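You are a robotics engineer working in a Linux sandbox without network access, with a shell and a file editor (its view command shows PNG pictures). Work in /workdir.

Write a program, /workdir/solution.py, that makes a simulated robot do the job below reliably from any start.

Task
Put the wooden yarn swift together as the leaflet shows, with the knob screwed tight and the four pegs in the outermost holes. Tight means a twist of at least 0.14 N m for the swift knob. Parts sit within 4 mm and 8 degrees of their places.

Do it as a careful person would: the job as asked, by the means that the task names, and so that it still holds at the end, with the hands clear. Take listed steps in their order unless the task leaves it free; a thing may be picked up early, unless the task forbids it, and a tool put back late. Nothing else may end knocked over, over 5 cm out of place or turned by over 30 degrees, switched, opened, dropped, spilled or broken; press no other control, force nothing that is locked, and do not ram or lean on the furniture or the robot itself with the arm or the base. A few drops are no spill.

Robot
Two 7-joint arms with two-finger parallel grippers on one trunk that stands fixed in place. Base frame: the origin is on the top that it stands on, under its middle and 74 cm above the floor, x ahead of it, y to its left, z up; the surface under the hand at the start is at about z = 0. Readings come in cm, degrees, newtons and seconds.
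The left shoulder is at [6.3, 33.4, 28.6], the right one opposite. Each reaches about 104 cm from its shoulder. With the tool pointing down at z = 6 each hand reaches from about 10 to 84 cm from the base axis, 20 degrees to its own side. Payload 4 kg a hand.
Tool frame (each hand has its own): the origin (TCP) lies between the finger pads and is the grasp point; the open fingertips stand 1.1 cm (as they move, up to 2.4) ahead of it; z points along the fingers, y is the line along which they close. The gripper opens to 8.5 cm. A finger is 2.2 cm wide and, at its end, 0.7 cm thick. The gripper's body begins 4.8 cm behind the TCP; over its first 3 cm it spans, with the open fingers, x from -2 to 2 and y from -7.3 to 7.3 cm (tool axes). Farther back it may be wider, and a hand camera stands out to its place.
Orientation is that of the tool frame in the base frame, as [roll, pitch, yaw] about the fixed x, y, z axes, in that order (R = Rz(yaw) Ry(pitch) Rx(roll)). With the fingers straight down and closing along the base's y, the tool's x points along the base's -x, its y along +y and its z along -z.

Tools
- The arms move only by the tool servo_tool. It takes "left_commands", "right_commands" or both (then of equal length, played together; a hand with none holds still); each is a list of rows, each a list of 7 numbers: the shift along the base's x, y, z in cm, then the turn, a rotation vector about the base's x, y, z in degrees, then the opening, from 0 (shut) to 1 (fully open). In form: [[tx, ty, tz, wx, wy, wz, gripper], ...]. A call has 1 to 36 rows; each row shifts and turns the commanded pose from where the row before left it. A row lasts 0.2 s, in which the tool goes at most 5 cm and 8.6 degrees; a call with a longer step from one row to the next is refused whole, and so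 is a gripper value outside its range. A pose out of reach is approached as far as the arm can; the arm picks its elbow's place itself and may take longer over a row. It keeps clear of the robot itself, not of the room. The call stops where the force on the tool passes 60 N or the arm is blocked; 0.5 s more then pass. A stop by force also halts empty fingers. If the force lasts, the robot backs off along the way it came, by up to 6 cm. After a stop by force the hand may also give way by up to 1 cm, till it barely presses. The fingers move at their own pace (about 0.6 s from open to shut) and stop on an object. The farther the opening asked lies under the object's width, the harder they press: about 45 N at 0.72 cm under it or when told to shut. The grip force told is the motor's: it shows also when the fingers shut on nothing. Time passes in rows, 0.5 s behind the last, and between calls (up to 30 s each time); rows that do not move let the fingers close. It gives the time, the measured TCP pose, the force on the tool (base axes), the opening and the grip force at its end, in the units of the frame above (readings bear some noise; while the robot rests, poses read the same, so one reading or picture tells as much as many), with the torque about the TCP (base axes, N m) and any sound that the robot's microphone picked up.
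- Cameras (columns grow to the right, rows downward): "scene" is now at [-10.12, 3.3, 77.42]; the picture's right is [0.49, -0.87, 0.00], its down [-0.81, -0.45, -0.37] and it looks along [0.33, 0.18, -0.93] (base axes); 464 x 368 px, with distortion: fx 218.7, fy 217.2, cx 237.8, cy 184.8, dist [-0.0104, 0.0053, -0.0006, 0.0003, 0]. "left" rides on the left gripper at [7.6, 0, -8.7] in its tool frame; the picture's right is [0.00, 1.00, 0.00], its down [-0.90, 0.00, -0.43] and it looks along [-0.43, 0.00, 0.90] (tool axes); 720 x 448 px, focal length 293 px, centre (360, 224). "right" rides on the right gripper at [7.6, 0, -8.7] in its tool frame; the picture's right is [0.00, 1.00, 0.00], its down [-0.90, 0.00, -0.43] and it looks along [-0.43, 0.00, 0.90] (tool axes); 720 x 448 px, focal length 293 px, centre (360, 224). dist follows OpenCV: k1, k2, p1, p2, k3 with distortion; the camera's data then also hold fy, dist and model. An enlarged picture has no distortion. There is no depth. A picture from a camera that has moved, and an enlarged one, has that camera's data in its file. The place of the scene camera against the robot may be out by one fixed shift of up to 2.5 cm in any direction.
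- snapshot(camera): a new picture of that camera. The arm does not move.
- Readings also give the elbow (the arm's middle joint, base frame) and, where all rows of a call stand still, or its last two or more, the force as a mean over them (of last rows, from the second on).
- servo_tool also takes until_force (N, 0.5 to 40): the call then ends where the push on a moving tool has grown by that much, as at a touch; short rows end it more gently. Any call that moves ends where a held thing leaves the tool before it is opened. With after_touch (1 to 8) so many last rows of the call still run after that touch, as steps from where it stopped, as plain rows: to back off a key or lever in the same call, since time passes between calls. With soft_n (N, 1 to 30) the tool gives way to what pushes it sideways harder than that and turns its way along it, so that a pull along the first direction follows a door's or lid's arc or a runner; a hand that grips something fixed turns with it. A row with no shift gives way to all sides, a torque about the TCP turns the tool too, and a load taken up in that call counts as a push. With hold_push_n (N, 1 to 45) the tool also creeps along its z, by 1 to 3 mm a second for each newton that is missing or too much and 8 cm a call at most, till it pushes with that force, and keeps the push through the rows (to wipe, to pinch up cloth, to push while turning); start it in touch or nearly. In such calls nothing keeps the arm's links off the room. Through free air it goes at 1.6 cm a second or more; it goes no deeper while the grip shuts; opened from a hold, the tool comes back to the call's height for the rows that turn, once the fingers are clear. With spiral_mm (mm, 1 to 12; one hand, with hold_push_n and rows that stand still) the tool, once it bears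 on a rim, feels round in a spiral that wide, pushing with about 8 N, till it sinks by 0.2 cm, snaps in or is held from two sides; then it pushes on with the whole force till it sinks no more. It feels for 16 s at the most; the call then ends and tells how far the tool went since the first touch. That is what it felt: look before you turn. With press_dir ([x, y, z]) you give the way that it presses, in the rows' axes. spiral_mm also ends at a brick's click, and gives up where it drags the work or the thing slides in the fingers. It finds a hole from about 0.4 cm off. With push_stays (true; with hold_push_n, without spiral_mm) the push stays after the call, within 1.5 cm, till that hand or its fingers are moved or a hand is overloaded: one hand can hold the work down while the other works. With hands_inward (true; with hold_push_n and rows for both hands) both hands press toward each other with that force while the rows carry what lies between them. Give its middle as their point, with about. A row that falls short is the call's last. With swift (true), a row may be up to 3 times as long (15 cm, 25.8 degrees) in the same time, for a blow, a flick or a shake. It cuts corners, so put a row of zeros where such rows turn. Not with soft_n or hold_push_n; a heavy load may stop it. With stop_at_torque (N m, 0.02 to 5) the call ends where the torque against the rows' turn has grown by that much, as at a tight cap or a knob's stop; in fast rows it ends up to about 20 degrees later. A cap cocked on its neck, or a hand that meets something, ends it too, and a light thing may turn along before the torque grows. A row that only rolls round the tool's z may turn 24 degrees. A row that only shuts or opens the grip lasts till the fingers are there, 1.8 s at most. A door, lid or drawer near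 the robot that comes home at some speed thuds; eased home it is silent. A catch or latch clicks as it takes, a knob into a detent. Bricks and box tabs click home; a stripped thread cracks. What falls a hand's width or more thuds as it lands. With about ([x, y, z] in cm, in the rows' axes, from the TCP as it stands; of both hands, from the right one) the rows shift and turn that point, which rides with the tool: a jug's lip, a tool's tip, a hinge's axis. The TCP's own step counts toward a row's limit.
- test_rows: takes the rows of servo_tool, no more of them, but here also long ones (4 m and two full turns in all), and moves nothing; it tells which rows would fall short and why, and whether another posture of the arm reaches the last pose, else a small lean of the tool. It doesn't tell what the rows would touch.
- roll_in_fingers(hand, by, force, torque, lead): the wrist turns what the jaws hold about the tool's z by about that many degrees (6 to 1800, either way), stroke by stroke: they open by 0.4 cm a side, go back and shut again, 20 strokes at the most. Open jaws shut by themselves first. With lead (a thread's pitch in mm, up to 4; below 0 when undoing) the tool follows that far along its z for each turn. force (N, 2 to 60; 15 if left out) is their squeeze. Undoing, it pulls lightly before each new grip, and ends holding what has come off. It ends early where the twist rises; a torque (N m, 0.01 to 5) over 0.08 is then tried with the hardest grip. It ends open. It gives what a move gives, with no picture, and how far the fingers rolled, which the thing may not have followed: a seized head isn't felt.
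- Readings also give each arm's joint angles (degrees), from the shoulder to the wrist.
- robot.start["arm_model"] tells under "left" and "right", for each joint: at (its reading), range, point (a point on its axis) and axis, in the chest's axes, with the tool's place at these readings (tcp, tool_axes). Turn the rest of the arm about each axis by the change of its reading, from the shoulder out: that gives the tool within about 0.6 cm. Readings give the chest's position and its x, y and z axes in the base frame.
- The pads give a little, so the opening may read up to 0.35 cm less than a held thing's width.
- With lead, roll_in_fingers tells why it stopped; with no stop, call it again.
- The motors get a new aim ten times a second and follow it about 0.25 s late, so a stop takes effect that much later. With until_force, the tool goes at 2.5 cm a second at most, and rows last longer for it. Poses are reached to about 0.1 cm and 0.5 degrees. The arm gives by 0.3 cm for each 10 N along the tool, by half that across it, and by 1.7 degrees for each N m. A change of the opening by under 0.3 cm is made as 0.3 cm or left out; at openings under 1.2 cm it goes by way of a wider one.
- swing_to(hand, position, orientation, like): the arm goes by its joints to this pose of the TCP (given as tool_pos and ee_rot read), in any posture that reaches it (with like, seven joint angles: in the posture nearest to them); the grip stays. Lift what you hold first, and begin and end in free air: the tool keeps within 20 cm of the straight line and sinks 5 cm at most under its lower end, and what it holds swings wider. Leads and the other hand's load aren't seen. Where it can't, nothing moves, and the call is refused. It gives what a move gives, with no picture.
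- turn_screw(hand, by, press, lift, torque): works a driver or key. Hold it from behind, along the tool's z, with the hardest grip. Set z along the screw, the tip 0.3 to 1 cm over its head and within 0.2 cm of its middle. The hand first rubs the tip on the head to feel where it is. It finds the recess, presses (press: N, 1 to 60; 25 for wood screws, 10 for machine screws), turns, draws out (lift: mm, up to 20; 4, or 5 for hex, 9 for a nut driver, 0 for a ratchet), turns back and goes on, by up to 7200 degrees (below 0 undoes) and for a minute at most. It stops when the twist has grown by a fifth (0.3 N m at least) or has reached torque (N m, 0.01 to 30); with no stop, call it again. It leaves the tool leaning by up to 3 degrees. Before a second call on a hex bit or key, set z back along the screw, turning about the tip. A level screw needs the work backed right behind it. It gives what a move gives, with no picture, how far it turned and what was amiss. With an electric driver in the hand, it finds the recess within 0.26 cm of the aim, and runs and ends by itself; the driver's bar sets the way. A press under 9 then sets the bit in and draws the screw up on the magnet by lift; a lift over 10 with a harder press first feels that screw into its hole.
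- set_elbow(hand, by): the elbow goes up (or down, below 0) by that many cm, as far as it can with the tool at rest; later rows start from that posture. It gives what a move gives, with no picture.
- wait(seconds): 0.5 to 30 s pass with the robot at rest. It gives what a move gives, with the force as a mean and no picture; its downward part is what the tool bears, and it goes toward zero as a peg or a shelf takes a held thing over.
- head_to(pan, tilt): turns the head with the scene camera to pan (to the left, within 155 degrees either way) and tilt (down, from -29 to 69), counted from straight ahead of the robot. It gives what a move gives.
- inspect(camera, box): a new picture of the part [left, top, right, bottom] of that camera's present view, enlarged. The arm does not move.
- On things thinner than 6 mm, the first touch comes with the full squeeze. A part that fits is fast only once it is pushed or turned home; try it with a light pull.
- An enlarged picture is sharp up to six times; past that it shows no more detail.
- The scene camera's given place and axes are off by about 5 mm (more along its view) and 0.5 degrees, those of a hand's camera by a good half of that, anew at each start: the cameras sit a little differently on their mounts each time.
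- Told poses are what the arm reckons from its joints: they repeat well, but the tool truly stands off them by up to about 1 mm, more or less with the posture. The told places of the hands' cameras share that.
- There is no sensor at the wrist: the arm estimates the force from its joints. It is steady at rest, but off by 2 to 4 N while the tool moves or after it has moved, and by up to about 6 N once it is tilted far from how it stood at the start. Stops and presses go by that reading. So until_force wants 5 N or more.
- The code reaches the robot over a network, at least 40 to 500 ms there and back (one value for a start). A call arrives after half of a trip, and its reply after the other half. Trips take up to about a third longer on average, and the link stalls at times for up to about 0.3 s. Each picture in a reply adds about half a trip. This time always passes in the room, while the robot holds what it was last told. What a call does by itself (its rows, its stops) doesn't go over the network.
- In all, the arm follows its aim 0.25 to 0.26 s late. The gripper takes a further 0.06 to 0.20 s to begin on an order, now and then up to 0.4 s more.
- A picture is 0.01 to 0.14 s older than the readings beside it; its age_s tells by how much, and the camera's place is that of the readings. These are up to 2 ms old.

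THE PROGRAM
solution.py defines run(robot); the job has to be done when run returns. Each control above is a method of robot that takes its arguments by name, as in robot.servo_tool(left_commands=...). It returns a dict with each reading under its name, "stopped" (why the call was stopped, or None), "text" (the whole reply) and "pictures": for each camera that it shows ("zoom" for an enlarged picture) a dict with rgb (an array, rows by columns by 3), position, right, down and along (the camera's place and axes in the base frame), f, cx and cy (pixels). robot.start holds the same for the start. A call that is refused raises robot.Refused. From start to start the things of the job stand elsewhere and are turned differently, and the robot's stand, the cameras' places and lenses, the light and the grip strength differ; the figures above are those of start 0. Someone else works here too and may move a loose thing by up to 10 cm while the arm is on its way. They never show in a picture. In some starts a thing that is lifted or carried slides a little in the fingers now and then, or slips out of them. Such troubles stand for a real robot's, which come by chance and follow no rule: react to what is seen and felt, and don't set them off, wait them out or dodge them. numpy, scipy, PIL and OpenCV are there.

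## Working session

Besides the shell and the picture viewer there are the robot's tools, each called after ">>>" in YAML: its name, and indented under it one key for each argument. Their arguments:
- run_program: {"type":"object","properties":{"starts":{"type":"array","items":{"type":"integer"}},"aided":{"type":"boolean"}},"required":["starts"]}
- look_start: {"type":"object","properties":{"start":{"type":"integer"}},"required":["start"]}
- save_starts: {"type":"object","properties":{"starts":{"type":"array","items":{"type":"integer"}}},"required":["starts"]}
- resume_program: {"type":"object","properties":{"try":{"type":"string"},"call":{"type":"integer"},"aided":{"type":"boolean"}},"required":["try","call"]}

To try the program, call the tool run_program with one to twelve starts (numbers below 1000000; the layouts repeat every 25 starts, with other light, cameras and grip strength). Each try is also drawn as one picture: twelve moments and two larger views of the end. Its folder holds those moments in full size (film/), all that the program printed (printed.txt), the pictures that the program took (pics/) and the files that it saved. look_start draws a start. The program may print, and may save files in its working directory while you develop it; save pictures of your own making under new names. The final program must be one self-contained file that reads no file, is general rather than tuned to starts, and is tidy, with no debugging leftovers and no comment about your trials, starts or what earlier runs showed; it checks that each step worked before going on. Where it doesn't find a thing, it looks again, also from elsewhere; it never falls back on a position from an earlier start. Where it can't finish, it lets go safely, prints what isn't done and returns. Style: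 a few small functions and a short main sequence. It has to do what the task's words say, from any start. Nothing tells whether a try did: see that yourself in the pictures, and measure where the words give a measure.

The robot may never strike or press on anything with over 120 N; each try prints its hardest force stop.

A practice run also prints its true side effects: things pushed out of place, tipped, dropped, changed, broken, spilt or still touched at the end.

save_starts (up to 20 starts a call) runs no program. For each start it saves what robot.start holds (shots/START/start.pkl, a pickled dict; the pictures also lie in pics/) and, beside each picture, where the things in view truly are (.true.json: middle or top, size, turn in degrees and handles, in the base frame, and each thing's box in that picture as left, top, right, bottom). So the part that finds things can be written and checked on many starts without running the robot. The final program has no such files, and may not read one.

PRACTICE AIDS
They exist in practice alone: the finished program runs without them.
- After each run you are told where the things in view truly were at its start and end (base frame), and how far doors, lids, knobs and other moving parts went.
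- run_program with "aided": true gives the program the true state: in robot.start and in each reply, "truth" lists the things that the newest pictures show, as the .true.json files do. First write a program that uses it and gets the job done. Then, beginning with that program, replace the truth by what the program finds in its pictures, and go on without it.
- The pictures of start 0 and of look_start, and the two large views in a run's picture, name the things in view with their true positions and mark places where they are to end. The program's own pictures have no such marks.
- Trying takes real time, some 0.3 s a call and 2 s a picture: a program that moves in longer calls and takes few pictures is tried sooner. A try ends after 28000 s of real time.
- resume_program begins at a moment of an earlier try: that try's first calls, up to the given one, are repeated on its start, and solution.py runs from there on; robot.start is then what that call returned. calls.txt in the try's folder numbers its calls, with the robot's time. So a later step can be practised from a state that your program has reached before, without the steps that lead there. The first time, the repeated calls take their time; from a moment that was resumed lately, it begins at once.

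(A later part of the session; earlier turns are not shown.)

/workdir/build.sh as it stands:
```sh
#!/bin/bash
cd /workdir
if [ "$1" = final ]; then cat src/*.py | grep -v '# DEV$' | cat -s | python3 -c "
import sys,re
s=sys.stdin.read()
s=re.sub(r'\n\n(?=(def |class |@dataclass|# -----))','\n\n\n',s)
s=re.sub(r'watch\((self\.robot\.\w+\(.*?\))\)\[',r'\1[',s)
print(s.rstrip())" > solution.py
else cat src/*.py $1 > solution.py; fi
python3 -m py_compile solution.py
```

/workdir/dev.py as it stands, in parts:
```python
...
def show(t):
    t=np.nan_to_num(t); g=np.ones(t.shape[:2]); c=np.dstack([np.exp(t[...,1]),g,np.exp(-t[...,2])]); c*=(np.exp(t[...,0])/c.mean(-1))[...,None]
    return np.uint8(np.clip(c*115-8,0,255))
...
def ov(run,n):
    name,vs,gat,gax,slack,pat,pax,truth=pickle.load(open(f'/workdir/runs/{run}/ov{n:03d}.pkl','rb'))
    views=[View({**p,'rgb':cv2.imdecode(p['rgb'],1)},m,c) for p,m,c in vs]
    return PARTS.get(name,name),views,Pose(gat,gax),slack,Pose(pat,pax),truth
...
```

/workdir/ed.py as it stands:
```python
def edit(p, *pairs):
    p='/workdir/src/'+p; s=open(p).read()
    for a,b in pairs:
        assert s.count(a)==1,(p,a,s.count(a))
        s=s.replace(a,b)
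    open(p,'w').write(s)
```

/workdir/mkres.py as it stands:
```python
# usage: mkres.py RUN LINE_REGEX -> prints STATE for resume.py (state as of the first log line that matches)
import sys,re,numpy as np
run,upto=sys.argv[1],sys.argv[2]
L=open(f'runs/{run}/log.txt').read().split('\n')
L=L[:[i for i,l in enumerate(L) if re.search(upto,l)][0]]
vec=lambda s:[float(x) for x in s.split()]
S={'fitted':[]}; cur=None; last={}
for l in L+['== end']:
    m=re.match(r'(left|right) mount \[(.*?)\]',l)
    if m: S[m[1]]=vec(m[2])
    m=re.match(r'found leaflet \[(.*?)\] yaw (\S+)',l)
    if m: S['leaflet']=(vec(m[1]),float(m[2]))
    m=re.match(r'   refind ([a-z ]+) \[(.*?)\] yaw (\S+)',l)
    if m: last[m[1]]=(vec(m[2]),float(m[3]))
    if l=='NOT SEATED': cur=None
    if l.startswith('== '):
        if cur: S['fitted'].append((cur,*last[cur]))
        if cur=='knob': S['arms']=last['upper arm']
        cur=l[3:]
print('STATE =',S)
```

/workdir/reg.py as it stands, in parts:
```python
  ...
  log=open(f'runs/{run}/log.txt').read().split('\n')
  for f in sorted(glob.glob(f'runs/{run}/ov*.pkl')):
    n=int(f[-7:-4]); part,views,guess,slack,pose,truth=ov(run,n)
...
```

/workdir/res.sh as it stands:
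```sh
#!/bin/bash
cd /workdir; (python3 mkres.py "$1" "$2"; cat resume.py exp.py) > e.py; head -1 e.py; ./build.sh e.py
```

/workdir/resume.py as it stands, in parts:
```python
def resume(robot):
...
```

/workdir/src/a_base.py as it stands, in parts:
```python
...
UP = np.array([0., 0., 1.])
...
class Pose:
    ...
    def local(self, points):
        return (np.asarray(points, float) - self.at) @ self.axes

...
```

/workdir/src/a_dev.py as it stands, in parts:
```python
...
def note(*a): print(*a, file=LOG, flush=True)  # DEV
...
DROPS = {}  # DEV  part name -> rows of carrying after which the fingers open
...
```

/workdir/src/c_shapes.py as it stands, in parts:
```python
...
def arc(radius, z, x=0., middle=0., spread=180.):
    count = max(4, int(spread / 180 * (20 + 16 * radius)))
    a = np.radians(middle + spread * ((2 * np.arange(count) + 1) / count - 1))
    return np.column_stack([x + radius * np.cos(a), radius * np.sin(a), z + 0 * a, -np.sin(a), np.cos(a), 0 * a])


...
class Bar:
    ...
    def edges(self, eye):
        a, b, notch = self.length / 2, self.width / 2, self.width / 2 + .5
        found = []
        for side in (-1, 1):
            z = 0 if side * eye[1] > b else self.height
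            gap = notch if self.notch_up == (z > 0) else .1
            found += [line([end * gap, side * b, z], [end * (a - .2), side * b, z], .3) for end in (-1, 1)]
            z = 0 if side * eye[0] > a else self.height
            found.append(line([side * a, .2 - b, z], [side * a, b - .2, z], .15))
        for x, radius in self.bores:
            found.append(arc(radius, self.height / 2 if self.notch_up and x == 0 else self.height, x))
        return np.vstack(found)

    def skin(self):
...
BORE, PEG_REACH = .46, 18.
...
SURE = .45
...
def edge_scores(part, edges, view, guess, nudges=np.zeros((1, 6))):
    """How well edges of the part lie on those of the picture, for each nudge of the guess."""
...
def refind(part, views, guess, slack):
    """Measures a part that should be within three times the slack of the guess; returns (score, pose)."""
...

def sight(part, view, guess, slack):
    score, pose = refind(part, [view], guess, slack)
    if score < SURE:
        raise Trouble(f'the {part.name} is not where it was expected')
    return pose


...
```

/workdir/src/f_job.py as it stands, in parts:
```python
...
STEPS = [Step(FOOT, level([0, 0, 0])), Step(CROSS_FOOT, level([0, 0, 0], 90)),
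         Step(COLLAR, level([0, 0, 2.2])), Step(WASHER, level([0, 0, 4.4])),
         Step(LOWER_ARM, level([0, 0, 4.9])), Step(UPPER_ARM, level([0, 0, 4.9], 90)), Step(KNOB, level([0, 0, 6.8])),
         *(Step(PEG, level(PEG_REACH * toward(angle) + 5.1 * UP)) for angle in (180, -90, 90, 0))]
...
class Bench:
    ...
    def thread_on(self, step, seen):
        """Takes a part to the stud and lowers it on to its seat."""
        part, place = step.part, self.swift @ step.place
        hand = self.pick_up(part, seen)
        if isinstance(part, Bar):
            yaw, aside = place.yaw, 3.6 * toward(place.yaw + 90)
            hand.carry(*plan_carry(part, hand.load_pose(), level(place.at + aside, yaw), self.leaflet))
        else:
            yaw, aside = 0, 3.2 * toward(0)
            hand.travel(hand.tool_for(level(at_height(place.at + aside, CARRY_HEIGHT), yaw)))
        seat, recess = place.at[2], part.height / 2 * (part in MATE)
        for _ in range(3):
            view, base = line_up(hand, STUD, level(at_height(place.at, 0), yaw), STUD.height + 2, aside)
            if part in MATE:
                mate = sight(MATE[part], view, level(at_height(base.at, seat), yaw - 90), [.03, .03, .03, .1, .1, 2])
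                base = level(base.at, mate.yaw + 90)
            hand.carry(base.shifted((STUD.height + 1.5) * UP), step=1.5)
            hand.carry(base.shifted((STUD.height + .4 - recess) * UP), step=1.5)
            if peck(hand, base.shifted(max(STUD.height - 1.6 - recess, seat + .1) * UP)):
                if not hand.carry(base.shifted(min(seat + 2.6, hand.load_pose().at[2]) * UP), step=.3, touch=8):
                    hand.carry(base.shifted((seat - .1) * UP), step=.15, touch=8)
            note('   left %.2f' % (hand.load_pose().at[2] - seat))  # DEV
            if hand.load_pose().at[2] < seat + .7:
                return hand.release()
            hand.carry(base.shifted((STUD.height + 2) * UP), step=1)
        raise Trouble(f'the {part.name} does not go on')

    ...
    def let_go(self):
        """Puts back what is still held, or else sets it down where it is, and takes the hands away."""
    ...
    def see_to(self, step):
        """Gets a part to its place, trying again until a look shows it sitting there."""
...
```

View /workdir/runs/030_start7/film.png

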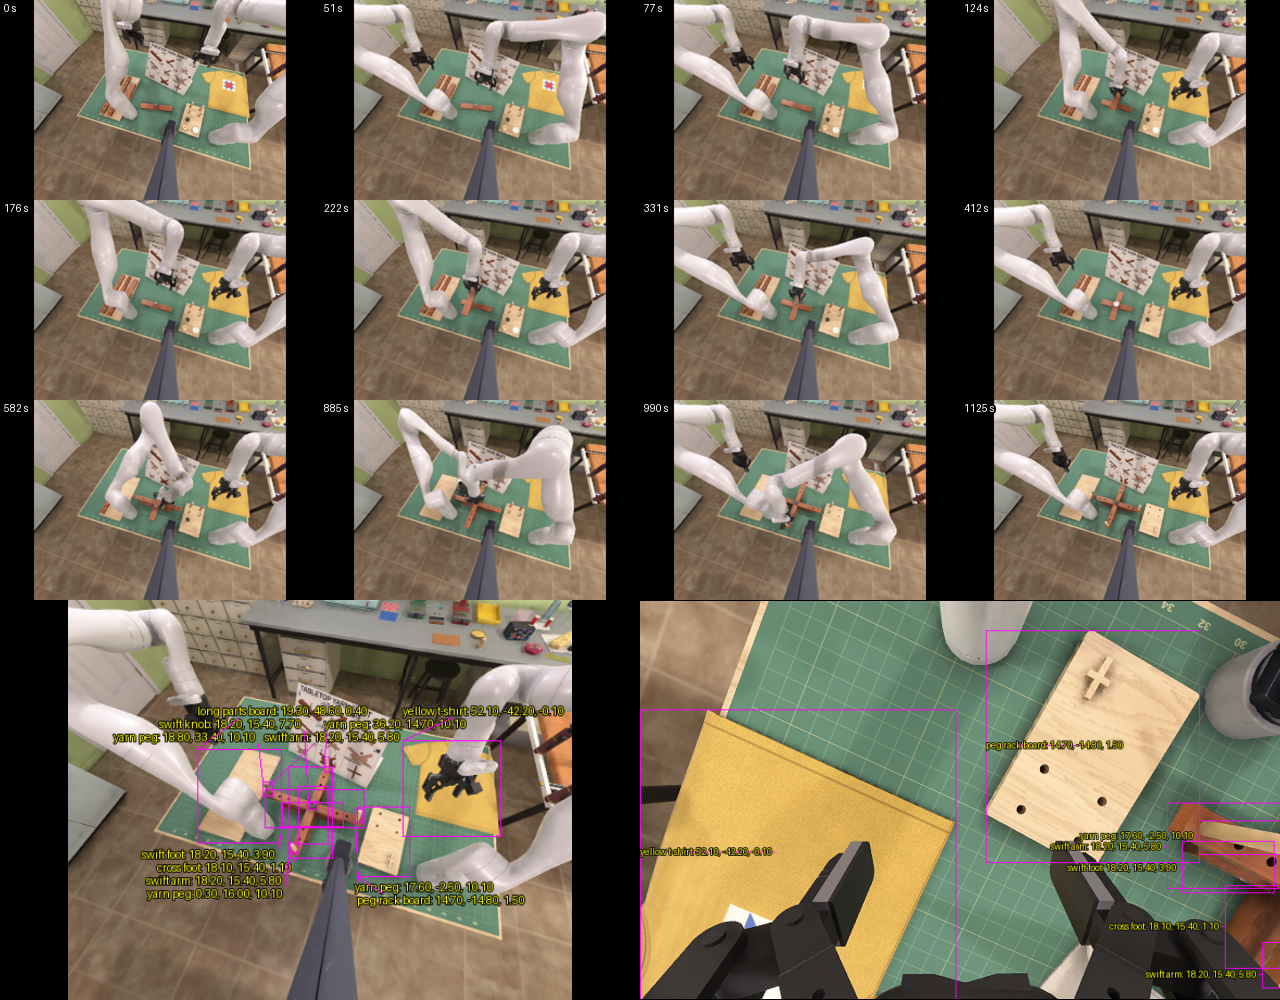

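```bash
cd /workdir; for s in 7 9; do echo "--- $s"; awk '/== cross foot/{n++} n==1' runs/030_start$s/log.txt | cut -c1-220 | head -48; done
```

```text
--- 7
== cross foot
      . l servo 84.8 [26.5  45.97 22.97] q [-81.  31. -76. 111.  25.  83. 156.] F [1.  0.2 1.9] w 8.51 
      . l servo 86.6 [29.54 53.98 23.05] q [-79.  38. -71.  99.  32.  90. 162.] F [-0.3 -0.5  1.2] w 8.51 
   proposals cross foot [(0.82, array([19.41, 42.07,  0.8 ])), (0.58, array([19.41, 55.67,  0.  ])), (0.49, array([26.81, 49.07,  0.  ]))]
   refind cross foot [19.33 42.06  0.8 ] yaw -0.6 tilt 0.0 0.83 [-0.09 -0.01 -0.  ] | true [19.2, 42.0, 1.9] yaw -1.0 tilt 180 z [0.8, 3.0]
      (ov003)
   refind cross foot [19.45 55.8  -0.  ] yaw -0.5 tilt 0.0 0.34 [ 0.03  0.12 -0.  ] | true [19.2, 42.0, 1.9] yaw -1.0 tilt 180 z [0.8, 3.0]
      (ov004)
   refind cross foot [26.62 49.47 -0.  ] yaw -0.6 tilt 0.0 0.36 [-0.19  0.39 -0.  ] | true [19.2, 42.0, 1.9] yaw -1.0 tilt 180 z [0.8, 3.0]
      (ov005)
   grip cross foot heading -1 lean 22 fitting_grips
      . l servo 96.6 [24.24 41.93  8.19] q [-59.  46. -63. 129.  44.  63. 144.] F [0.3 0.1 1.7] w 6.25 
   refind cross foot [20.69 42.12  0.8 ] yaw -0.7 tilt 0.0 0.76 [1.36 0.06 0.01] | true [22.4, 42.1, 1.9] yaw -1.0 tilt 180 z [0.8, 3.0]
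      (ov006)
      . l servo 98.5 [25.58 42.02  7.64] q [-58.  47. -62. 127.  45.  63. 144.] F [-0.1 -0.5  1.3] w 6.25 
      . l servo 100.8 [25.54 42.04  3.6 ] q [-54.  52. -56. 128.  52.  58. 139.] F [-0.7  0.   1.7] w 6.25 
      . l servo 102.5 [25.55 42.04  3.64] q [-54.  52. -56. 128.  52.  58. 139.] F [-0.3  0.5  2.5] w 4.4 
   carry spare 1.6 [[21.0, 42.0, 0.0], [27.0, 40.5, -6.0], [30.0, 34.5, 12.0], [27.0, 28.5, 12.0], [21.0, 22.5, 6.0]]
      . l servo 107.8 [22.94 19.14 14.84] q [-23.  37. -70. 124.  22.  61. 118.] F [ 1.7 -1.  -0.5] w 4.4 
      . l servo 108.6 [23.01 19.11 12.7 ] q [-20.  40. -67. 125.  25.  57. 117.] F [0.4 0.6 1. ] w 4.4 
   refind cross foot [17.99 19.24  9.79] yaw -0.4 tilt 0.2 0.71 [-0.21  0.   -0.06] | true [18.0, 15.6, 3.9] yaw -90.0 tilt 0 z [0.0, 7.8]
      (ov007)
   refind stud [18.16 15.61  0.  ] yaw -0.2 tilt 0.0 0.89 [0.07 0.09 0.  ] 
      (ov008)
   refind swift foot [18.18 15.67 -0.01] yaw -90.2 tilt 0.1 0.8 [ 0.02  0.05 -0.01] | true [18.0, 15.6, 3.9] yaw -90.0 tilt 0 z [0.0, 7.8]
      (ov009)
      . l servo 111.6 [23.21 15.58 12.17] q [-13.  41. -65. 122.  25.  56. 113.] F [-0.4 -0.4 -0.8] w 4.4 
      . l servo 112.6 [23.2  15.61 10.15] q [-11.  43. -62. 124.  27.  52. 111.] F [ 0.  -0.5  3.2] w 4.4 
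      . l servo 116.7 [23.27 15.61  8.63] q [ -9.  45. -60. 125.  29.  50. 110.] F [2.  0.4 3.5] w 4.4 stopped in row 17 (left hand): the force on the tool changed by as much as was asked; the commanded pose now lies on 
      . l servo 117.6 [23.23 15.58  8.94] q [-10.  44. -60. 125.  29.  50. 110.] F [ 1.2  0.9 -0.6] w 4.4 
      . l servo 119.3 [23.21 15.56  8.63] q [ -9.  45. -60. 125.  29.  50. 110.] F [1.1 0.7 2.1] w 4.4 stopped in row 6 (left hand): the force on the tool changed by as much as was asked; the commanded pose now lies on t
      . l servo 120.2 [23.25 15.59  8.92] q [ -9.  44. -60. 125.  29.  50. 110.] F [ 1.9  0.2 -0.2] w 4.4 
      . l servo 122.0 [23.28 15.58  8.62] q [ -9.  45. -60. 125.  30.  50. 110.] F [ 1.5 -1.3  0.8] w 4.4 stopped in row 6 (left hand): the force on the tool changed by as much as was asked; the commanded pose now lies o
      . l servo 122.8 [23.24 15.66  8.88] q [-10.  44. -60. 125.  29.  50. 110.] F [0.6 0.5 0.1] w 4.4 
      . l servo 124.5 [23.27 15.63  8.64] q [-10.  45. -60. 125.  29.  50. 110.] F [ 1.  -0.8  0.4] w 4.4 stopped in row 5 (left hand): the force on the tool changed by as much as was asked; the commanded pose now lies o
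      . l servo 125.3 [23.1  15.59  8.92] q [-10.  45. -61. 125.  29.  50. 110.] F [ 0.7 -1.1 -1.5] w 4.4 
      . l servo 127.2 [23.13 15.6   8.68] q [-10.  45. -60. 125.  29.  50. 110.] F [ 0.5 -0.8  1.4] w 4.4 stopped in row 6 (left hand): the force on the tool changed by as much as was asked; the commanded pose now lies o
      . l servo 128.0 [23.25 15.6   9.04] q [-10.  44. -61. 124.  29.  51. 110.] F [ 0.3 -1.  -0.4] w 4.4 
      . l servo 130.0 [23.31 15.53  8.61] q [ -9.  45. -60. 124.  29.  50. 110.] F [ 0.6 -1.6 -0.3] w 4.4 stopped in row 7 (left hand): the force on the tool changed by as much as was asked; the commanded pose now lies o
      . l servo 130.8 [23.24 15.65  8.92] q [-10.  45. -61. 125.  29.  51. 110.] F [ 0.8 -0.8  0.1] w 4.4 
      . l servo 132.4 [23.28 15.63  8.63] q [-10.  45. -60. 125.  29.  50. 110.] F [ 1.4 -0.8  0.1] w 4.4 stopped in row 5 (left hand): the force on the tool changed by as much as was asked; the commanded pose now lies o
      . l servo 133.3 [23.19 15.51  8.9 ] q [-10.  45. -60. 124.  29.  51. 110.] F [1.  0.  0.2] w 4.4 
      . l servo 135.1 [23.23 15.45  8.65] q [ -9.  45. -60. 124.  29.  50. 110.] F [0.1 0.1 1.2] w 4.4 stopped in row 6 (left hand): the force on the tool changed by as much as was asked; the commanded pose now lies on t
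      . l servo 135.9 [23.31 15.65  8.95] q [-10.  45. -61. 124.  29.  51. 110.] F [ 0.6 -1.6 -1. ] w 4.4 
      . l servo 137.9 [23.33 15.61  8.61] q [-10.  45. -60. 124.  30.  50. 110.] F [ 0.1 -0.8  0.4] w 4.4 stopped in row 7 (left hand): the force on the tool changed by as much as was asked; the commanded pose now lies o
      . l servo 138.7 [23.13 15.69  8.89] q [-10.  45. -61. 125.  29.  50. 110.] F [1.5 0.8 0. ] w 4.4 
      . l servo 140.5 [23.16 15.67  8.67] q [-10.  44. -60. 125.  30.  50. 110.] F [1.5 0.3 0.8] w 4.4 stopped in row 6 (left hand): the force on the tool changed by as much as was asked; the commanded pose now lies on t
      . l servo 141.3 [23.31 15.47  8.96] q [-10.  44. -61. 125.  29.  50. 110.] F [-0.6  0.  -0.6] w 4.4 
--- 9
== cross foot
      . l servo 90.2 [26.46 45.94 22.95] q [-81.  31. -76. 111.  25.  84. 156.] F [-0.8  0.5  0.5] w 8.52 
      . l servo 92.3 [29.52 54.05 23.01] q [-79.  38. -70.  99.  32.  90. 162.] F [-1.1  0.   0.6] w 8.52 
   proposals cross foot [(0.83, array([19.67, 43.43,  0.8 ])), (0.59, array([19.07, 57.03,  0.  ])), (0.52, array([19.67, 50.43,  0.  ]))]
   refind cross foot [19.62 43.42  0.8 ] yaw 2.1 tilt 0.0 0.81 [-0.06 -0.01  0.  ] | true [19.6, 43.4, 1.9] yaw 2.0 tilt 180 z [0.8, 3.0]
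      (ov003)
   refind cross foot [19.08 57.11  0.  ] yaw 2.2 tilt 0.0 0.34 [0.01 0.08 0.  ] | true [19.6, 43.4, 1.9] yaw 2.0 tilt 180 z [0.8, 3.0]
      (ov004)
   refind cross foot [19.89 50.91 -0.  ] yaw 2.3 tilt 0.0 0.25 [ 0.21  0.48 -0.  ] | true [19.6, 43.4, 1.9] yaw 2.0 tilt 180 z [0.8, 3.0]
      (ov005)
   grip cross foot heading 2 lean 22 fitting_grips
      . l servo 102.1 [24.45 43.57  8.15] q [-63.  47. -63. 128.  45.  64. 145.] F [-0.8 -0.4  0. ] w 6.24 
   refind cross foot [20.83 44.68  0.81] yaw 1.6 tilt 0.0 0.69 [1.21 1.26 0.01] | true [24.4, 44.7, 1.9] yaw 1.0 tilt 180 z [0.8, 3.0]
      (ov006)
      . l servo 104.1 [25.77 44.88  7.63] q [-62.  48. -61. 125.  46.  65. 147.] F [-1.6 -1.5  0.5] w 6.24 
      . l servo 106.7 [25.77 44.79  3.99] q [-59.  52. -57. 126.  52.  61. 143.] F [0.  0.1 1.1] w 6.24 stopped in row 8 (left hand): the force on the tool changed by as much as was asked; the commanded pose now lies on 
      . l servo 108.5 [25.86 44.84  4.15] q [-59.  52. -57. 126.  52.  61. 143.] F [-0.3  0.2  6.7] w 4.41 
   carry spare 4.5 [[21.0, 45.0, 0.0], [27.0, 42.0, 0.0], [30.0, 36.0, 24.0], [25.5, 30.0, 30.0], [22.5, 24.0, 18.0]]
      . l servo 114.1 [22.93 19.16 15.29] q [-24.  37. -71. 124.  21.  61. 119.] F [ 1.4  1.3 -2.6] w 4.41 
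      . l servo 115.0 [23.03 19.17 13.05] q [-21.  39. -68. 125.  24.  57. 117.] F [-2.6 -0.9 -1. ] w 4.41 
   refind cross foot [18.02 19.24  9.66] yaw 0.3 tilt 0.4 0.7 [-0.02  0.07 -0.09] | true [21.6, 19.2, 10.8] yaw 0.0 tilt 180 z [9.7, 12.0]
      (ov007)
   refind stud [18.21 15.68  0.  ] yaw 0.1 tilt 0.0 0.89 [0.2  0.13 0.  ] 
      (ov008)
   refind swift foot [18.21 15.68 -0.02] yaw -89.8 tilt 0.0 0.78 [-0.   -0.   -0.02] | true [18.1, 15.6, 3.9] yaw -90.0 tilt 0 z [0.0, 7.8]
      (ov009)
      . l servo 118.3 [23.26 15.58 12.74] q [-14.  40. -66. 122.  24.  57. 113.] F [-1.1  1.3 -2.9] w 4.41 
      . l servo 119.4 [23.33 15.57 10.7 ] q [-12.  42. -63. 124.  26.  53. 111.] F [ 1.1 -0.4  4.5] w 4.41 
      . l servo 123.9 [23.34 15.58  9.1 ] q [-10.  44. -60. 124.  29.  51. 110.] F [0.4 0.4 1.1] w 4.41 stopped in row 19 (left hand): the force on the tool changed by as much as was asked; the commanded pose now lies on
      . l servo 124.8 [23.18 15.7   9.41] q [-10.  44. -61. 125.  28.  51. 110.] F [-1.4  0.3 -2. ] w 4.41 
      . l servo 126.5 [23.21 15.63  9.2 ] q [-10.  44. -61. 125.  29.  51. 110.] F [-0.9  1.   0.2] w 4.41 stopped in row 5 (left hand): the force on the tool changed by as much as was asked; the commanded pose now lies 
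      . l servo 127.4 [23.28 15.58  9.5 ] q [-10.  44. -61. 124.  28.  51. 110.] F [-2.5 -0.4 -1.3] w 4.41 
      . l servo 129.4 [23.23 15.53  9.17] q [-10.  44. -61. 124.  29.  51. 110.] F [ 0.   0.6 -0.7] w 4.41 stopped in row 6 (left hand): the force on the tool changed by as much as was asked; the commanded pose now lies 
      . l servo 130.3 [23.27 15.68  9.45] q [-10.  44. -61. 124.  28.  51. 110.] F [-2.  -0.9 -1.7] w 4.41 
      . l servo 132.3 [23.31 15.61  9.14] q [-10.  44. -61. 124.  29.  51. 110.] F [-2.7 -0.1  1.2] w 4.41 stopped in row 6 (left hand): the force on the tool changed by as much as was asked; the commanded pose now lies 
      . l servo 133.3 [23.17 15.6   9.5 ] q [-10.  44. -61. 124.  28.  51. 110.] F [-1.1 -0.3 -2. ] w 4.41 
      . l servo 135.0 [23.18 15.59  9.19] q [-10.  44. -61. 124.  28.  51. 110.] F [-1.  -0.7  0.6] w 4.41 stopped in row 5 (left hand): the force on the tool changed by as much as was asked; the commanded pose now lies 
      . l servo 136.0 [23.32 15.57  9.49] q [-10.  44. -61. 124.  28.  51. 111.] F [-1.  -0.1 -2.3] w 4.41 
      . l servo 138.1 [23.3  15.51  9.12] q [-10.  44. -61. 124.  29.  51. 110.] F [-0.9  0.5 -0.2] w 4.41 stopped in row 7 (left hand): the force on the tool changed by as much as was asked; the commanded pose now lies 
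      . l servo 139.0 [23.19 15.68  9.44] q [-10.  44. -61. 124.  28.  51. 111.] F [-1.   1.  -1.3] w 4.41 
      . l servo 140.8 [23.19 15.67  9.16] q [-10.  44. -61. 125.  28.  51. 110.] F [0.7 0.  1.6] w 4.41 stopped in row 5 (left hand): the force on the tool changed by as much as was asked; the commanded pose now lies on 
      . l servo 141.8 [23.13 15.54  9.46] q [-10.  43. -61. 125.  28.  50. 110.] F [-0.8  0.  -1.5] w 4.41 
      . l servo 143.6 [23.16 15.52  9.27] q [-10.  44. -61. 125.  29.  50. 110.] F [-0.3 -0.8 -0.4] w 4.41 stopped in row 5 (left hand): the force on the tool changed by as much as was asked; the commanded pose now lies 
      . l servo 144.5 [23.33 15.68  9.54] q [-11.  44. -62. 125.  28.  51. 110.] F [-1.9 -0.5 -2.2] w 4.41 
      . l servo 146.5 [23.36 15.62  9.12] q [-10.  44. -61. 125.  29.  51. 110.] F [-0.8 -0.6  1.1] w 4.41 stopped in row 6 (left hand): the force on the tool changed by as much as was asked; the commanded pose now lies 
      . l servo 147.4 [23.09 15.66  9.41] q [-10.  44. -61. 125.  28.  51. 110.] F [-0.5 -0.5 -2.7] w 4.41 
      . l servo 149.1 [23.15 15.62  9.23] q [-10.  44. -61. 125.  29.  50. 110.] F [-0.2 -0.1  0.2] w 4.41 stopped in row 5 (left hand): the force on the tool changed by as much as was asked; the commanded pose now lies 
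      . l servo 150.0 [23.29 15.51  9.54] q [-10.  44. -61. 124.  28.  52. 110.] F [-1.2  0.6 -2.5] w 4.41 
```

```bash
cd /workdir; awk '/== lower arm/{n++} n==1||n==2' runs/030_start7/log.txt | cut -c1-240 | head -90
```

```text
== lower arm
      . l servo 415.2 [26.56 45.94 22.98] q [-82.  36. -83. 111.  28.  86. 150.] F [0.3 1.4 1. ] w 8.51 
      . l servo 417.1 [29.51 54.07 23.04] q [-81.  43. -77.  99.  35.  93. 157.] F [ 0.6 -0.1  0.9] w 8.51 
   proposals lower arm [(0.73, array([19.47, 55.72,  0.8 ])), (0.62, array([19.47, 49.12,  0.8 ])), (0.14, array([39.67, 55.72,  0.  ]))]
   refind lower arm [19.48 55.7   0.81] yaw -0.5 tilt 0.0 0.82 [ 0.01 -0.02  0.01] | true [19.4, 55.6, 1.7] yaw -1.0 tilt 180 z [0.8, 2.6]
      (ov061)
   refind lower arm [19.41 49.1   0.8 ] yaw -0.6 tilt 0.0 0.89 [-0.06 -0.03  0.  ] | true [19.3, 49.0, 1.7] yaw -1.0 tilt 0 z [0.8, 2.6]
      (ov062)
   grip lower arm heading -1 lean 22 fitting_grips
      . l servo 426.6 [24.09 49.02  8.18] q [-72.  53. -69. 124.  52.  73. 149.] F [ 1.1 -0.4  2.1] w 5.24 
   refind lower arm [19.43 49.1   0.82] yaw -0.5 tilt 0.0 0.93 [0.02 0.   0.01] | true [19.3, 49.0, 1.7] yaw -1.0 tilt 0 z [0.8, 2.6]
      (ov063)
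      . l servo 428.5 [24.07 49.02  7.66] q [-72.  53. -69. 125.  53.  73. 149.] F [ 0.4 -0.8  1. ] w 5.24 
      . l servo 430.8 [24.06 49.04  3.6 ] q [-69.  58. -63. 126.  59.  69. 145.] F [0.5 0.9 1.9] w 5.24 
      . l servo 432.6 [24.09 49.05  3.65] q [-69.  58. -63. 126.  59.  69. 145.] F [-0.3  0.7  1.1] w 3.41 
   carry spare 3.3 [[19.5, 49.5, 0.0], [22.5, 43.5, -6.0], [22.5, 37.5, -30.0], [22.5, 31.5, -54.0], [22.5, 25.5, -66.0], [22.5, 19.5, -78.0]]
      . l servo 435.4 [26.82 39.08 14.83] q [-55.  45. -79. 124.  41.  79. 149.] F [0.2 1.5 0.9] w 0.0 stopped in row 10 (left hand): the held thing left the tool; the commanded pose is now the measured one ('heard', 'thud')
TROUBLE left hand: the lower arm slipped out
      . r servo 436.7 [ 27.01 -25.99  21.99] q [-36.  39. -87. 115.  28.  84. 140.] F [-1.4  2.5  1.4] w 8.51 
      . r swing 437.5 [ 27.01 -25.99  21.99] q [-36.  39. -87. 115.  28.  84. 140.] F [-1.3  2.4  1.4] w 8.51 
      . l servo 439.8 [27.99 56.02 22.04] q [-83.  44. -74.  98.  35.  94. 155.] F [1.  0.2 0.7] w 0.0 
      . l swing 440.6 [28.01 55.98 22.04] q [-83.  44. -74.  98.  35.  94. 155.] F [1.  0.2 0.8] w 0.0 
      . l servo 445.0 [24.54 10.92 22.94] q [-10.  34. -74. 106.  17.  76. 119.] F [0.7 0.1 0.7] w 8.51 
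      . l servo 447.0 [27.49 19.05 23.02] q [-26.  34. -78. 109.  20.  80. 129.] F [-0.1  0.1  1.3] w 8.51 
      . l servo 450.2 [27.92 56.09 21.95] q [-83.  43. -73.  98.  34.  93. 156.] F [1.1 0.3 0.9] w 8.51 
      . l swing 451.1 [27.94 56.05 21.97] q [-83.  43. -72.  98.  34.  92. 157.] F [0.7 0.4 0.5] w 8.51 
   refind lower arm [17.98 16.29  1.75] yaw -92.0 tilt 0.0 0.2 [-0.45  0.91 -3.15] | true [21.9, 43.3, 1.7] yaw -6.0 tilt 0 z [0.8, 2.6]
      (ov064)
NOT SEATED
      . r servo 459.0 [24.53 11.   22.98] q [ 25.  45. -60.  80.  19.  76.  89.] F [1.1 1.4 1.6] w 8.51 
      . r servo 460.8 [27.42 19.03 22.98] q [ 36.  53. -56.  59.  22.  85.  90.] F [-1.2  0.4  1.8] w 8.51 
   refind cross foot [18.37 15.4   0.01] yaw -0.2 tilt 0.0 0.68 [-0.06  0.02  0.01] | true [18.2, 15.5, 3.9] yaw -90.0 tilt 0 z [0.0, 7.8]
      (ov065)
      . r servo 466.1 [ 26.97 -26.    22.03] q [-36.  38. -86. 115.  28.  84. 141.] F [0.3 2.2 0.3] w 8.51 
      . r swing 467.0 [ 26.98 -26.01  22.03] q [-36.  38. -87. 115.  28.  84. 140.] F [1.  2.5 0.8] w 8.51 
== lower arm
      . l servo 468.6 [26.53 45.94 22.99] q [-82.  35. -81. 111.  27.  85. 152.] F [-0.4  1.   1.3] w 8.51 
      . l servo 470.5 [29.56 54.01 23.  ] q [-81.  42. -75.  99.  34.  92. 159.] F [1.8 0.2 0.4] w 8.51 
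   proposals lower arm [(0.71, array([19.44, 55.55,  0.8 ])), (0.58, array([22.04, 43.35,  0.8 ])), (0.13, array([39.84, 55.75,  0.  ]))]
   refind lower arm [19.47 55.7   0.82] yaw -0.5 tilt 0.0 0.85 [0.03 0.16 0.02] | true [19.4, 55.6, 1.7] yaw -1.0 tilt 180 z [0.8, 2.6]
      (ov066)
   refind lower arm [19.48 55.69  0.83] yaw -0.5 tilt 0.4 0.84 [0.04 0.15 0.03] | true [19.4, 55.6, 1.7] yaw -1.0 tilt 180 z [0.8, 2.6]
      (ov067)
   refind lower arm [21.96 43.41  0.8 ] yaw -6.5 tilt 0.0 0.86 [-0.08  0.07  0.  ] | true [21.9, 43.3, 1.7] yaw -6.0 tilt 0 z [0.8, 2.6]
      (ov068)
   refind lower arm [21.96 43.43  0.84] yaw -6.5 tilt 0.3 0.87 [-0.08  0.08  0.04] | true [21.9, 43.3, 1.7] yaw -6.0 tilt 0 z [0.8, 2.6]
      (ov069)
   grip lower arm heading -6 lean 22 fitting_grips
      . l servo 492.1 [26.54 42.84  8.1 ] q [-59.  51. -67. 125.  49.  69. 144.] F [-0.8 -0.7  1.3] w 5.24 
   refind lower arm [21.98 43.42  0.82] yaw -6.5 tilt 0.0 0.95 [0.02 0.01 0.02] | true [21.9, 43.3, 1.7] yaw -6.0 tilt 0 z [0.8, 2.6]
      (ov070)
      . l servo 494.1 [26.58 42.89  7.71] q [-58.  51. -67. 126.  49.  69. 144.] F [1.4 0.1 0.4] w 5.24 
      . l servo 496.5 [26.62 42.86  3.68] q [-55.  56. -61. 127.  56.  65. 140.] F [0.3 0.5 1.7] w 5.24 
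      . l servo 498.3 [26.61 42.85  3.66] q [-55.  56. -61. 127.  56.  65. 140.] F [0.3 0.6 1.2] w 3.41 
   carry spare 3.9 [[22.5, 43.5, -6.0], [22.5, 37.5, -30.0], [22.5, 31.5, -54.0], [22.5, 25.5, -66.0], [22.5, 19.5, -78.0]]
      . l servo 500.0 [26.71 42.02 14.77] q [-62.  43. -76. 122.  40.  77. 152.] F [-0.4  1.6  1.1] w 0.0 stopped in row 4 (left hand): the held thing left the tool; the commanded pose is now the measured one
TROUBLE left hand: the lower arm slipped out
      . r servo 501.2 [ 26.97 -26.01  22.03] q [-36.  38. -87. 115.  28.  84. 140.] F [1.  2.8 0.8] w 8.51 
      . r swing 502.1 [ 26.97 -26.01  22.03] q [-36.  38. -87. 115.  28.  84. 140.] F [0.9 2.8 0.9] w 8.51 
      . l servo 504.1 [27.97 56.05 22.02] q [-83.  42. -71.  98.  33.  92. 158.] F [ 0.1 -0.4  2.6] w 0.0 
      . l swing 504.9 [27.98 56.01 22.02] q [-83.  42. -71.  98.  33.  92. 158.] F [ 0.2 -0.3  2.6] w 0.0 
      . l servo 509.0 [24.47 11.   22.95] q [ -9.  34. -73. 106.  16.  76. 120.] F [1.  1.4 1.9] w 8.51 
      . l servo 510.8 [27.52 19.   22.95] q [-25.  33. -76. 109.  19.  79. 131.] F [-0.3 -0.7  1.6] w 8.51 
      . l servo 514.2 [28.03 56.11 21.95] q [-82.  42. -70.  98.  33.  92. 159.] F [ 1.  -0.1  3.4] w 8.51 
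      . l swing 515.1 [28.03 56.08 21.98] q [-82.  41. -69.  98.  32.  91. 159.] F [ 0.9 -0.4  2.3] w 8.51 
   refind lower arm [18.95 16.11  2.61] yaw -90.2 tilt 0.0 0.21 [ 0.58  0.71 -2.29] | true [22.2, 43.4, 1.7] yaw -6.0 tilt 0 z [0.8, 2.6]
      (ov071)
NOT SEATED
      . r servo 522.4 [24.46 11.02 23.03] q [ 24.  45. -60.  80.  18.  76.  89.] F [0.1 0.7 1.6] w 8.51 
      . r servo 524.2 [27.53 18.95 22.99] q [ 36.  53. -56.  59.  22.  85.  91.] F [-1.5  2.1  0.8] w 8.51 
   refind cross foot [18.35 15.39  0.01] yaw -0.3 tilt 0.0 0.65 [-0.02 -0.01  0.01] | true [18.2, 15.5, 3.9] yaw -90.0 tilt 0 z [0.0, 7.8]
      (ov072)
      . r servo 529.4 [ 26.99 -26.08  21.98] q [-36.  37. -86. 115.  28.  83. 142.] F [0.1 1.2 0.4] w 8.51 
      . r swing 530.3 [ 27.02 -26.02  21.99] q [-36.  38. -87. 115.  28.  84. 140.] F [-0.2  1.8 -0.4] w 8.51 
```

```bash
cd /workdir; cat dev.py | head -50; grep -n "wait\|roll_in" runs/029_start6/calls.txt | cut -c1-100 | head; head -3 runs/029_start6/calls.txt | cut -c1-200
```

```text
import pickle, glob, numpy as np, cv2, json, sys
src=''.join(open(f).read() for f in sorted(glob.glob('/workdir/src/*.py')))
NOLOG=1; exec(src)
np.set_printoptions(precision=2,suppress=True,linewidth=200)
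def survey(n): return pickle.load(open(f'/workdir/runs/009_start{n}/survey.pkl','rb'))
def rgb(lab): return np.uint8(np.clip(cv2.cvtColor(np.nan_to_num(lab).astype(np.float32),cv2.COLOR_Lab2RGB)*255,0,255))
def save(name,im): cv2.imwrite('/workdir/pics/'+name,im[...,::-1] if im.ndim==3 else im)
def loadpic(path):
    d=json.load(open(path.replace('.png','.json'))); d['rgb']=cv2.imread(path)[...,::-1].copy(); return d
def calviews(pics):
    g=colour_cast(pics); V=[View(p,np.zeros(6),g) for p in pics]; m=calibrate(V); return V,m,g
def show(t):
    t=np.nan_to_num(t); g=np.ones(t.shape[:2]); c=np.dstack([np.exp(t[...,1]),g,np.exp(-t[...,2])]); c*=(np.exp(t[...,0])/c.mean(-1))[...,None]
    return np.uint8(np.clip(c*115-8,0,255))
def draw(view,items,k=1):
    im=cv2.resize(show(view.tint),None,fx=k,fy=k,interpolation=cv2.INTER_CUBIC)
    for part,pose in items:
        e=part.edges(pose.local(view.eye))
        for p in view.pixel(pose.place(e[:,:3])):
            if abs(p).max()<3000: cv2.circle(im,tuple(np.int32(np.rint(((p+.5)*k-.5)*16))),10,(0,255,255),-1,cv2.LINE_AA,4)
    return im

def err(p,ts):
    t=min(ts,key=lambda t:np.linalg.norm(p.at[:2]-t['centre'][:2])); return np.array([*(p.at[:2]-t['centre'][:2]),p.at[2]-t['foot_top_z'][0]]), round(wrap(p.yaw-t['yaw'],180),1)
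PARTS={p.name:p for p in (FOOT,CROSS_FOOT,LOWER_ARM,UPPER_ARM,COLLAR,WASHER,KNOB,STUD,PEG_HOLE,PEG)}
def ov(run,n):
    name,vs,gat,gax,slack,pat,pax,truth=pickle.load(open(f'/workdir/runs/{run}/ov{n:03d}.pkl','rb'))
    views=[View({**p,'rgb':cv2.imdecode(p['rgb'],1)},m,c) for p,m,c in vs]
    return PARTS.get(name,name),views,Pose(gat,gax),slack,Pose(pat,pax),truth
def dots(view,items,k=2,box=None):
    im=cv2.resize(np.ascontiguousarray(view.picture['rgb']),None,fx=k,fy=k,interpolation=cv2.INTER_CUBIC)
    for part,pose,col in items:
        e=part.edges(pose.local(view.eye))
        for p in view.pixel(pose.place(e[:,:3])):
            if abs(p).max()<3000: cv2.circle(im,tuple(np.int32(np.rint(((p+.5)*k-.5)*16)).tolist()),14,col,-1,cv2.LINE_AA,4)
    return im if box is None else im[box[1]*k:box[3]*k,box[0]*k:box[2]*k]
221:221 497.9 s roll_in_fingers
222:222 559.0 s roll_in_fingers
223:223 609.0 s roll_in_fingers
1 1.2 s servo_tool
2 2.3 s servo_tool
3 18.4 s swing_to
```

```bash
cd /workdir; cat > t9.py <<'E'
from dev import *
import os
for run in ['029_start6','030_start7','030_start8','030_start9']:
    for f in sorted(glob.glob(f'runs/{run}/ov*.pkl')):
        n=int(f[-7:-4]); part,views,g,slack,pose,truth=ov(run,n)
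        if isinstance(part,Bar) and len(views)==1 and part.bores:
            e=arc(BORE,part.height/2 if part.notch_up else part.height)
            print(run,n,part.name,slack[:2],'bore %.2f'%edge_scores(part,e,views[0],pose)[0],'shift',g.local(pose.at))
E
python3 t9.py
```

```text
029_start6 6 cross foot [0.5 0.5] bore 0.95 shift [-0.08 -0.   -0.01]
029_start6 7 cross foot [0.5  0.08] bore 0.91 shift [ 0.13  0.   -0.28]
029_start6 35 lower arm [0.5 0.5] bore 0.98 shift [-0.02  0.01  0.02]
029_start6 36 lower arm [0.5  0.08] bore 0.68 shift [ 0.15  0.02 -0.49]
029_start6 40 upper arm [0.5 0.5] bore 0.97 shift [-0.05 -0.04 -0.01]
029_start6 41 upper arm [0.5  0.08] bore 0.98 shift [ 0.01  0.   -0.03]
029_start6 43 lower arm [0.03 0.03] bore 0.19 shift [-0.04 -0.04 -0.01]
030_start7 6 cross foot [0.5 0.5] bore 0.04 shift [1.36 0.07 0.01]
030_start7 7 cross foot [0.5  0.08] bore -0.05 shift [-0.21  0.   -0.06]
030_start7 10 cross foot [0.5  0.08] bore 0.17 shift [ 1.79 -0.06  1.33]
030_start7 17 cross foot [0.5 0.5] bore 0.95 shift [-0.01  0.04  0.  ]
030_start7 18 cross foot [0.5  0.08] bore 0.89 shift [-0.09  0.   -0.05]
030_start7 63 lower arm [0.5 0.5] bore 0.98 shift [0.02 0.   0.01]
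030_start7 70 lower arm [0.5 0.5] bore 0.96 shift [0.02 0.01 0.02]
030_start7 77 lower arm [0.5 0.5] bore 0.97 shift [0.01 0.01 0.03]
030_start7 78 lower arm [0.5  0.08] bore 0.60 shift [-0.07  0.   -0.07]
030_start7 82 upper arm [0.5 0.5] bore 0.97 shift [ 0.02 -0.02  0.03]
030_start7 83 upper arm [0.5  0.08] bore 0.98 shift [-0.1  -0.   -0.03]
030_start7 85 lower arm [0.03 0.03] bore 0.21 shift [-0.04  0.01  0.01]
030_start8 5 cross foot [0.5 0.5] bore 0.97 shift [0.02 0.03 0.  ]
030_start8 6 cross foot [0.5  0.08] bore 0.89 shift [-0.02  0.01 -0.03]
030_start8 73 lower arm [0.5 0.5] bore 0.95 shift [0.   0.02 0.01]
030_start8 74 lower arm [0.5  0.08] bore 0.84 shift [ 0.03  0.01 -0.  ]
030_start8 78 upper arm [0.5 0.5] bore 0.96 shift [-0.02 -0.06  0.01]
030_start8 79 upper arm [0.5  0.08] bore 0.98 shift [0.02 0.   0.01]
030_start8 81 lower arm [0.03 0.03] bore 0.22 shift [0.02 0.01 0.01]
030_start9 6 cross foot [0.5 0.5] bore -0.02 shift [1.26 1.21 0.01]
030_start9 7 cross foot [0.5  0.08] bore -0.06 shift [-0.02  0.07 -0.09]
030_start9 10 cross foot [0.5  0.08] bore 0.22 shift [ 1.63 -0.07  1.11]
030_start9 17 cross foot [0.5 0.5] bore 0.94 shift [-0.04  0.   -0.  ]
030_start9 18 cross foot [0.5  0.08] bore 0.82 shift [-0.02  0.06 -0.06]
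030_start9 42 lower arm [0.5 0.5] bore 0.98 shift [0.07 0.01 0.02]
030_start9 43 lower arm [0.5  0.08] bore 0.69 shift [-0.02  0.08 -0.01]
030_start9 47 upper arm [0.5 0.5] bore 0.96 shift [0.01 0.03 0.  ]
030_start9 48 upper arm [0.5  0.08] bore 0.99 shift [-0.04  0.09 -0.06]
030_start9 50 lower arm [0.03 0.03] bore 0.25 shift [ 0.02 -0.   -0.01]
```

```bash
cd /workdir; python3 - <<'E'
from ed import edit
edit('c_shapes.py',('''def sight(part, view, guess, slack):
    score, pose = refind(part, [view], guess, slack)
    if score < SURE:
''','''def sight(part, view, guess, slack, on_stud=False):
    """The pose of a part that must be near the guess; a bar's sides fit anywhere along it, so its bore has to show."""
    score, pose = refind(part, [view], guess, slack)
    if isinstance(part, Bar) and part.bores and not on_stud:
        score = min(score, edge_scores(part, part.bore_edge(*part.bores[0]), view, pose)[0] + .1)
    if score < SURE:
'''),('''        for x, radius in self.bores:
            found.append(arc(radius, self.height / 2 if self.notch_up and x == 0 else self.height, x))
        return np.vstack(found)
''','''        return np.vstack(found + [self.bore_edge(*bore) for bore in self.bores])

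    def bore_edge(self, x, radius):
        return arc(radius, self.height / 2 if self.notch_up and x == 0 else self.height, x)
'''))
edit('f_job.py',("yaw - 90), [.03, .03, .03, .1, .1, 2])","yaw - 90), [.03, .03, .03, .1, .1, 2], True)"))
E
cat > cut.sh <<'E'
#!/bin/bash
# call numbers at which each step begins
python3 - "$1" <<'P'
import sys,re
L=open(f'/workdir/runs/{sys.argv[1]}/log.txt').read().split('\n'); C=[l.split() for l in open(f'/workdir/runs/{sys.argv[1]}/calls.txt') if l[0].isdigit()]
t=0
for l in L:
    m=re.match(r'      \. \w \w+ (\S+)',l)
    if m: t=float(m[1])
    if l.startswith('== '): print(l,[c[0] for c in C if abs(float(c[1])-t)<.06][:1],t)
P
E
chmod +x cut.sh; ./cut.sh 029_start6; awk '/== peg/{n++} n==1' runs/029_start6/log.txt | cut -c1-150 | head -40
```

```text
== swift foot ['21'] 47.6
== cross foot ['44'] 85.6
== collar ['71'] 141.6
== washer ['98'] 197.0
== lower arm ['129'] 254.5
== upper arm ['160'] 317.3
== knob ['191'] 377.3
== peg ['235'] 635.9
== peg ['263'] 690.2
== peg ['291'] 736.2
== peg ['319'] 781.1
== peg
      . r servo 642.0 [ 27.46 -15.99  22.94] q [-17.  35. -75. 107.  20.  80. 129.] F [-1.1 -2.3 -0.2] w 8.47 
      . r servo 644.1 [30.51 -8.01 23.01] q [ -1.  41. -69.  94.  23.  84. 124.] F [-0.4 -2.1  0.1] w 8.47 
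   proposals peg [(0.86, array([ 25.92, -13.22,   0.5 ])), (0.84, array([ 25.22, -21.12,   0.5 ])), (0.8, array([ 20.42, -12.82,   0.5 ])), (0.7, arra
   refind peg [ 25.93 -13.2    0.5 ] yaw 0.0 tilt 0.0 0.61 [ 0.01  0.01 -0.  ] | true [25.9, -13.3, 5.6] yaw -95.0 tilt 0 z [0.5, 10.6]
      (ov056)
   refind peg [ 25.24 -21.17   0.5 ] yaw 0.0 tilt 0.0 0.74 [ 0.02 -0.06 -0.  ] | true [25.2, -21.2, 5.6] yaw -95.0 tilt 0 z [0.5, 10.6]
      (ov057)
   refind peg [ 20.45 -12.75   0.5 ] yaw 0.0 tilt 0.0 0.67 [ 0.03  0.07 -0.  ] | true [20.4, -12.8, 5.6] yaw -95.0 tilt 0 z [0.5, 10.6]
      (ov058)
   refind peg [ 19.77 -20.73   0.5 ] yaw 0.0 tilt 0.0 0.64 [-0.05  0.09  0.  ] | true [19.7, -20.8, 5.6] yaw -95.0 tilt 0 z [0.5, 10.6]
      (ov059)
   refind peg [ 20.51 -19.23   0.5 ] yaw -0.0 tilt 0.0 0.22 [-0.01 -0.01  0.  ] | true [19.7, -20.8, 5.6] yaw -95.0 tilt 0 z [0.5, 10.6]
      (ov060)
   grip peg heading 45 lean 15 fitting_grips
      . r servo 652.1 [ 25.46 -21.03  13.46] q [-16.  41. -76. 126.  39.  67. 140.] F [-2.1 -0.8  0.4] w 3.4 
   refind peg [ 25.24 -21.18   0.5 ] yaw 45.0 tilt 0.0 0.65 [-0.01 -0.    0.  ] | true [25.2, -21.2, 5.6] yaw -95.0 tilt 0 z [0.5, 10.6]
      (ov061)
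      . r servo 653.8 [ 25.46 -20.92  12.96] q [-16.  42. -76. 126.  40.  66. 140.] F [-1.1 -0.9  0.4] w 3.4 
      . r servo 656.0 [ 25.44 -20.97   9.01] q [-11.  46. -69. 129.  46.  60. 135.] F [-0.2 -2.1  1.3] w 3.4 
      . r servo 657.3 [ 25.45 -20.97   9.03] q [-11.  46. -69. 129.  46.  60. 135.] F [-0.2 -2.2  1.3] w 1.56 
      . r servo 658.6 [ 25.44 -20.96  11.47] q [-14.  43. -73. 127.  42.  64. 138.] F [ 0.2 -1.6 -1.6] w 1.56 
      . r servo 664.1 [19.97 31.56 18.22] q [ 58.  51. -34.  60.  18.  64.  34.] F [-1.4 -1.1  0.9] w 1.56 
      . r servo 665.0 [20.04 31.56 16.69] q [ 58.  52. -34.  62.  18.  62.  34.] F [-0.8 -1.5  0.8] w 1.56 
   refind peg [19.94 31.91  8.21] yaw -60.0 tilt 0.2 0.83 [0.03 0.07 0.11] | true [19.8, 31.8, 13.2] yaw 160.0 tilt 0 z [8.2, 18.3]
      (ov062)
   refind peg hole [18.87 33.61  6.7 ] yaw -60.0 tilt 0.0 0.98 [ 0.03  0.04 -0.  ] 
      (ov063)
      . r servo 667.9 [19.   33.25 16.05] q [ 60.  54. -33.  58.  19.  63.  34.] F [-0.3 -1.4  1.1] w 1.56 
      . r servo 668.8 [18.99 33.24 15.42] q [ 60.  54. -33.  59.  19.  62.  34.] F [-1.6 -1.   1.7] w 1.56 
   peg aim error [-0.13 -0.49]
      . r servo 674.0 [18.94 33.21 12.7 ] q [ 60.  55. -33.  62.  20.  57.  33.] F [-0.6 -1.9  3.2] w 1.56 
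   peg depth 4.29 [-0.24 -0.05]
      . r servo 675.3 [19.01 33.23 13.53] q [ 60.  55. -33.  61.  20.  58.  33.] F [-0.8 -1.6 -0.7] w 1.56 
      . r servo 676.6 [19.01 33.23 13.52] q [ 60.  55. -33.  61.  20.  58.  33.] F [-0.8 -1.1 -0.7] w 3.31 
      . r servo 677.9 [18.92 33.29 17.48] q [ 60.  53. -33.  58.  18.  64.  34.] F [ 0.2 -0.8  0.1] w 3.31 
      . r servo 679.5 [18.98 33.2  20.31] q [ 61.  51. -34.  55.  18.  67.  34.] F [-1.8 -0.7  1.6] w 3.31 
      . r servo 683.0 [22.32 20.02 23.07] q [ 39.  47. -51.  68.  16.  75.  79.] F [-1.3 -1.  -0.2] w 8.52 
      . r servo 685.0 [25.38 28.02 23.04] q [ 50.  58. -47.  41.  18.  88.  82.] F [-1.  -1.6  0.9] w 8.52 
      . r servo 689.2 [ 26.97 -26.05  22.1 ] q [-36.  32. -81. 115.  24.  81. 148.] F [-0.2  0.8 -0.8] w 8.52 
```

```bash
cd /workdir; cat > exp.py <<'E'

def run(robot):
    bench = resume(robot)
    for step, rows in zip(STEPS[len(bench.done):], [6, 10, 14, 18]):
        DROPS['peg'] = [rows]
        try: bench.see_to(step)
        except Trouble as trouble: note('GAVE UP', trouble); bench.let_go()
E
./res.sh 029_start6 "== peg"
```

```text
STATE = {'fitted': [('swift foot', [17.94, 15.61, 0.01], -90.1), ('cross foot', [17.79, 15.6, 0.03], -0.4), ('collar', [18.08, 15.67, 2.46], -90.4), ('washer', [18.1, 15.7, 4.67], -90.4), ('lower arm', [17.76, 15.78, 4.86], -90.2), ('upper arm', [17.82, 15.8, 4.88], -0.3), ('knob', [17.88, 15.6, 6.95], -90.3)], 'left': [-0.01, -0.18, -0.33, -0.31, 0.16, 0.08], 'right': [0.07, 0.02, -0.08, -0.14, -0.44, -0.05], 'leaflet': ([43.8, 15.2, 0.0], -4.0), 'arms': ([17.73, 15.65, 5.21], -3.1)}
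```

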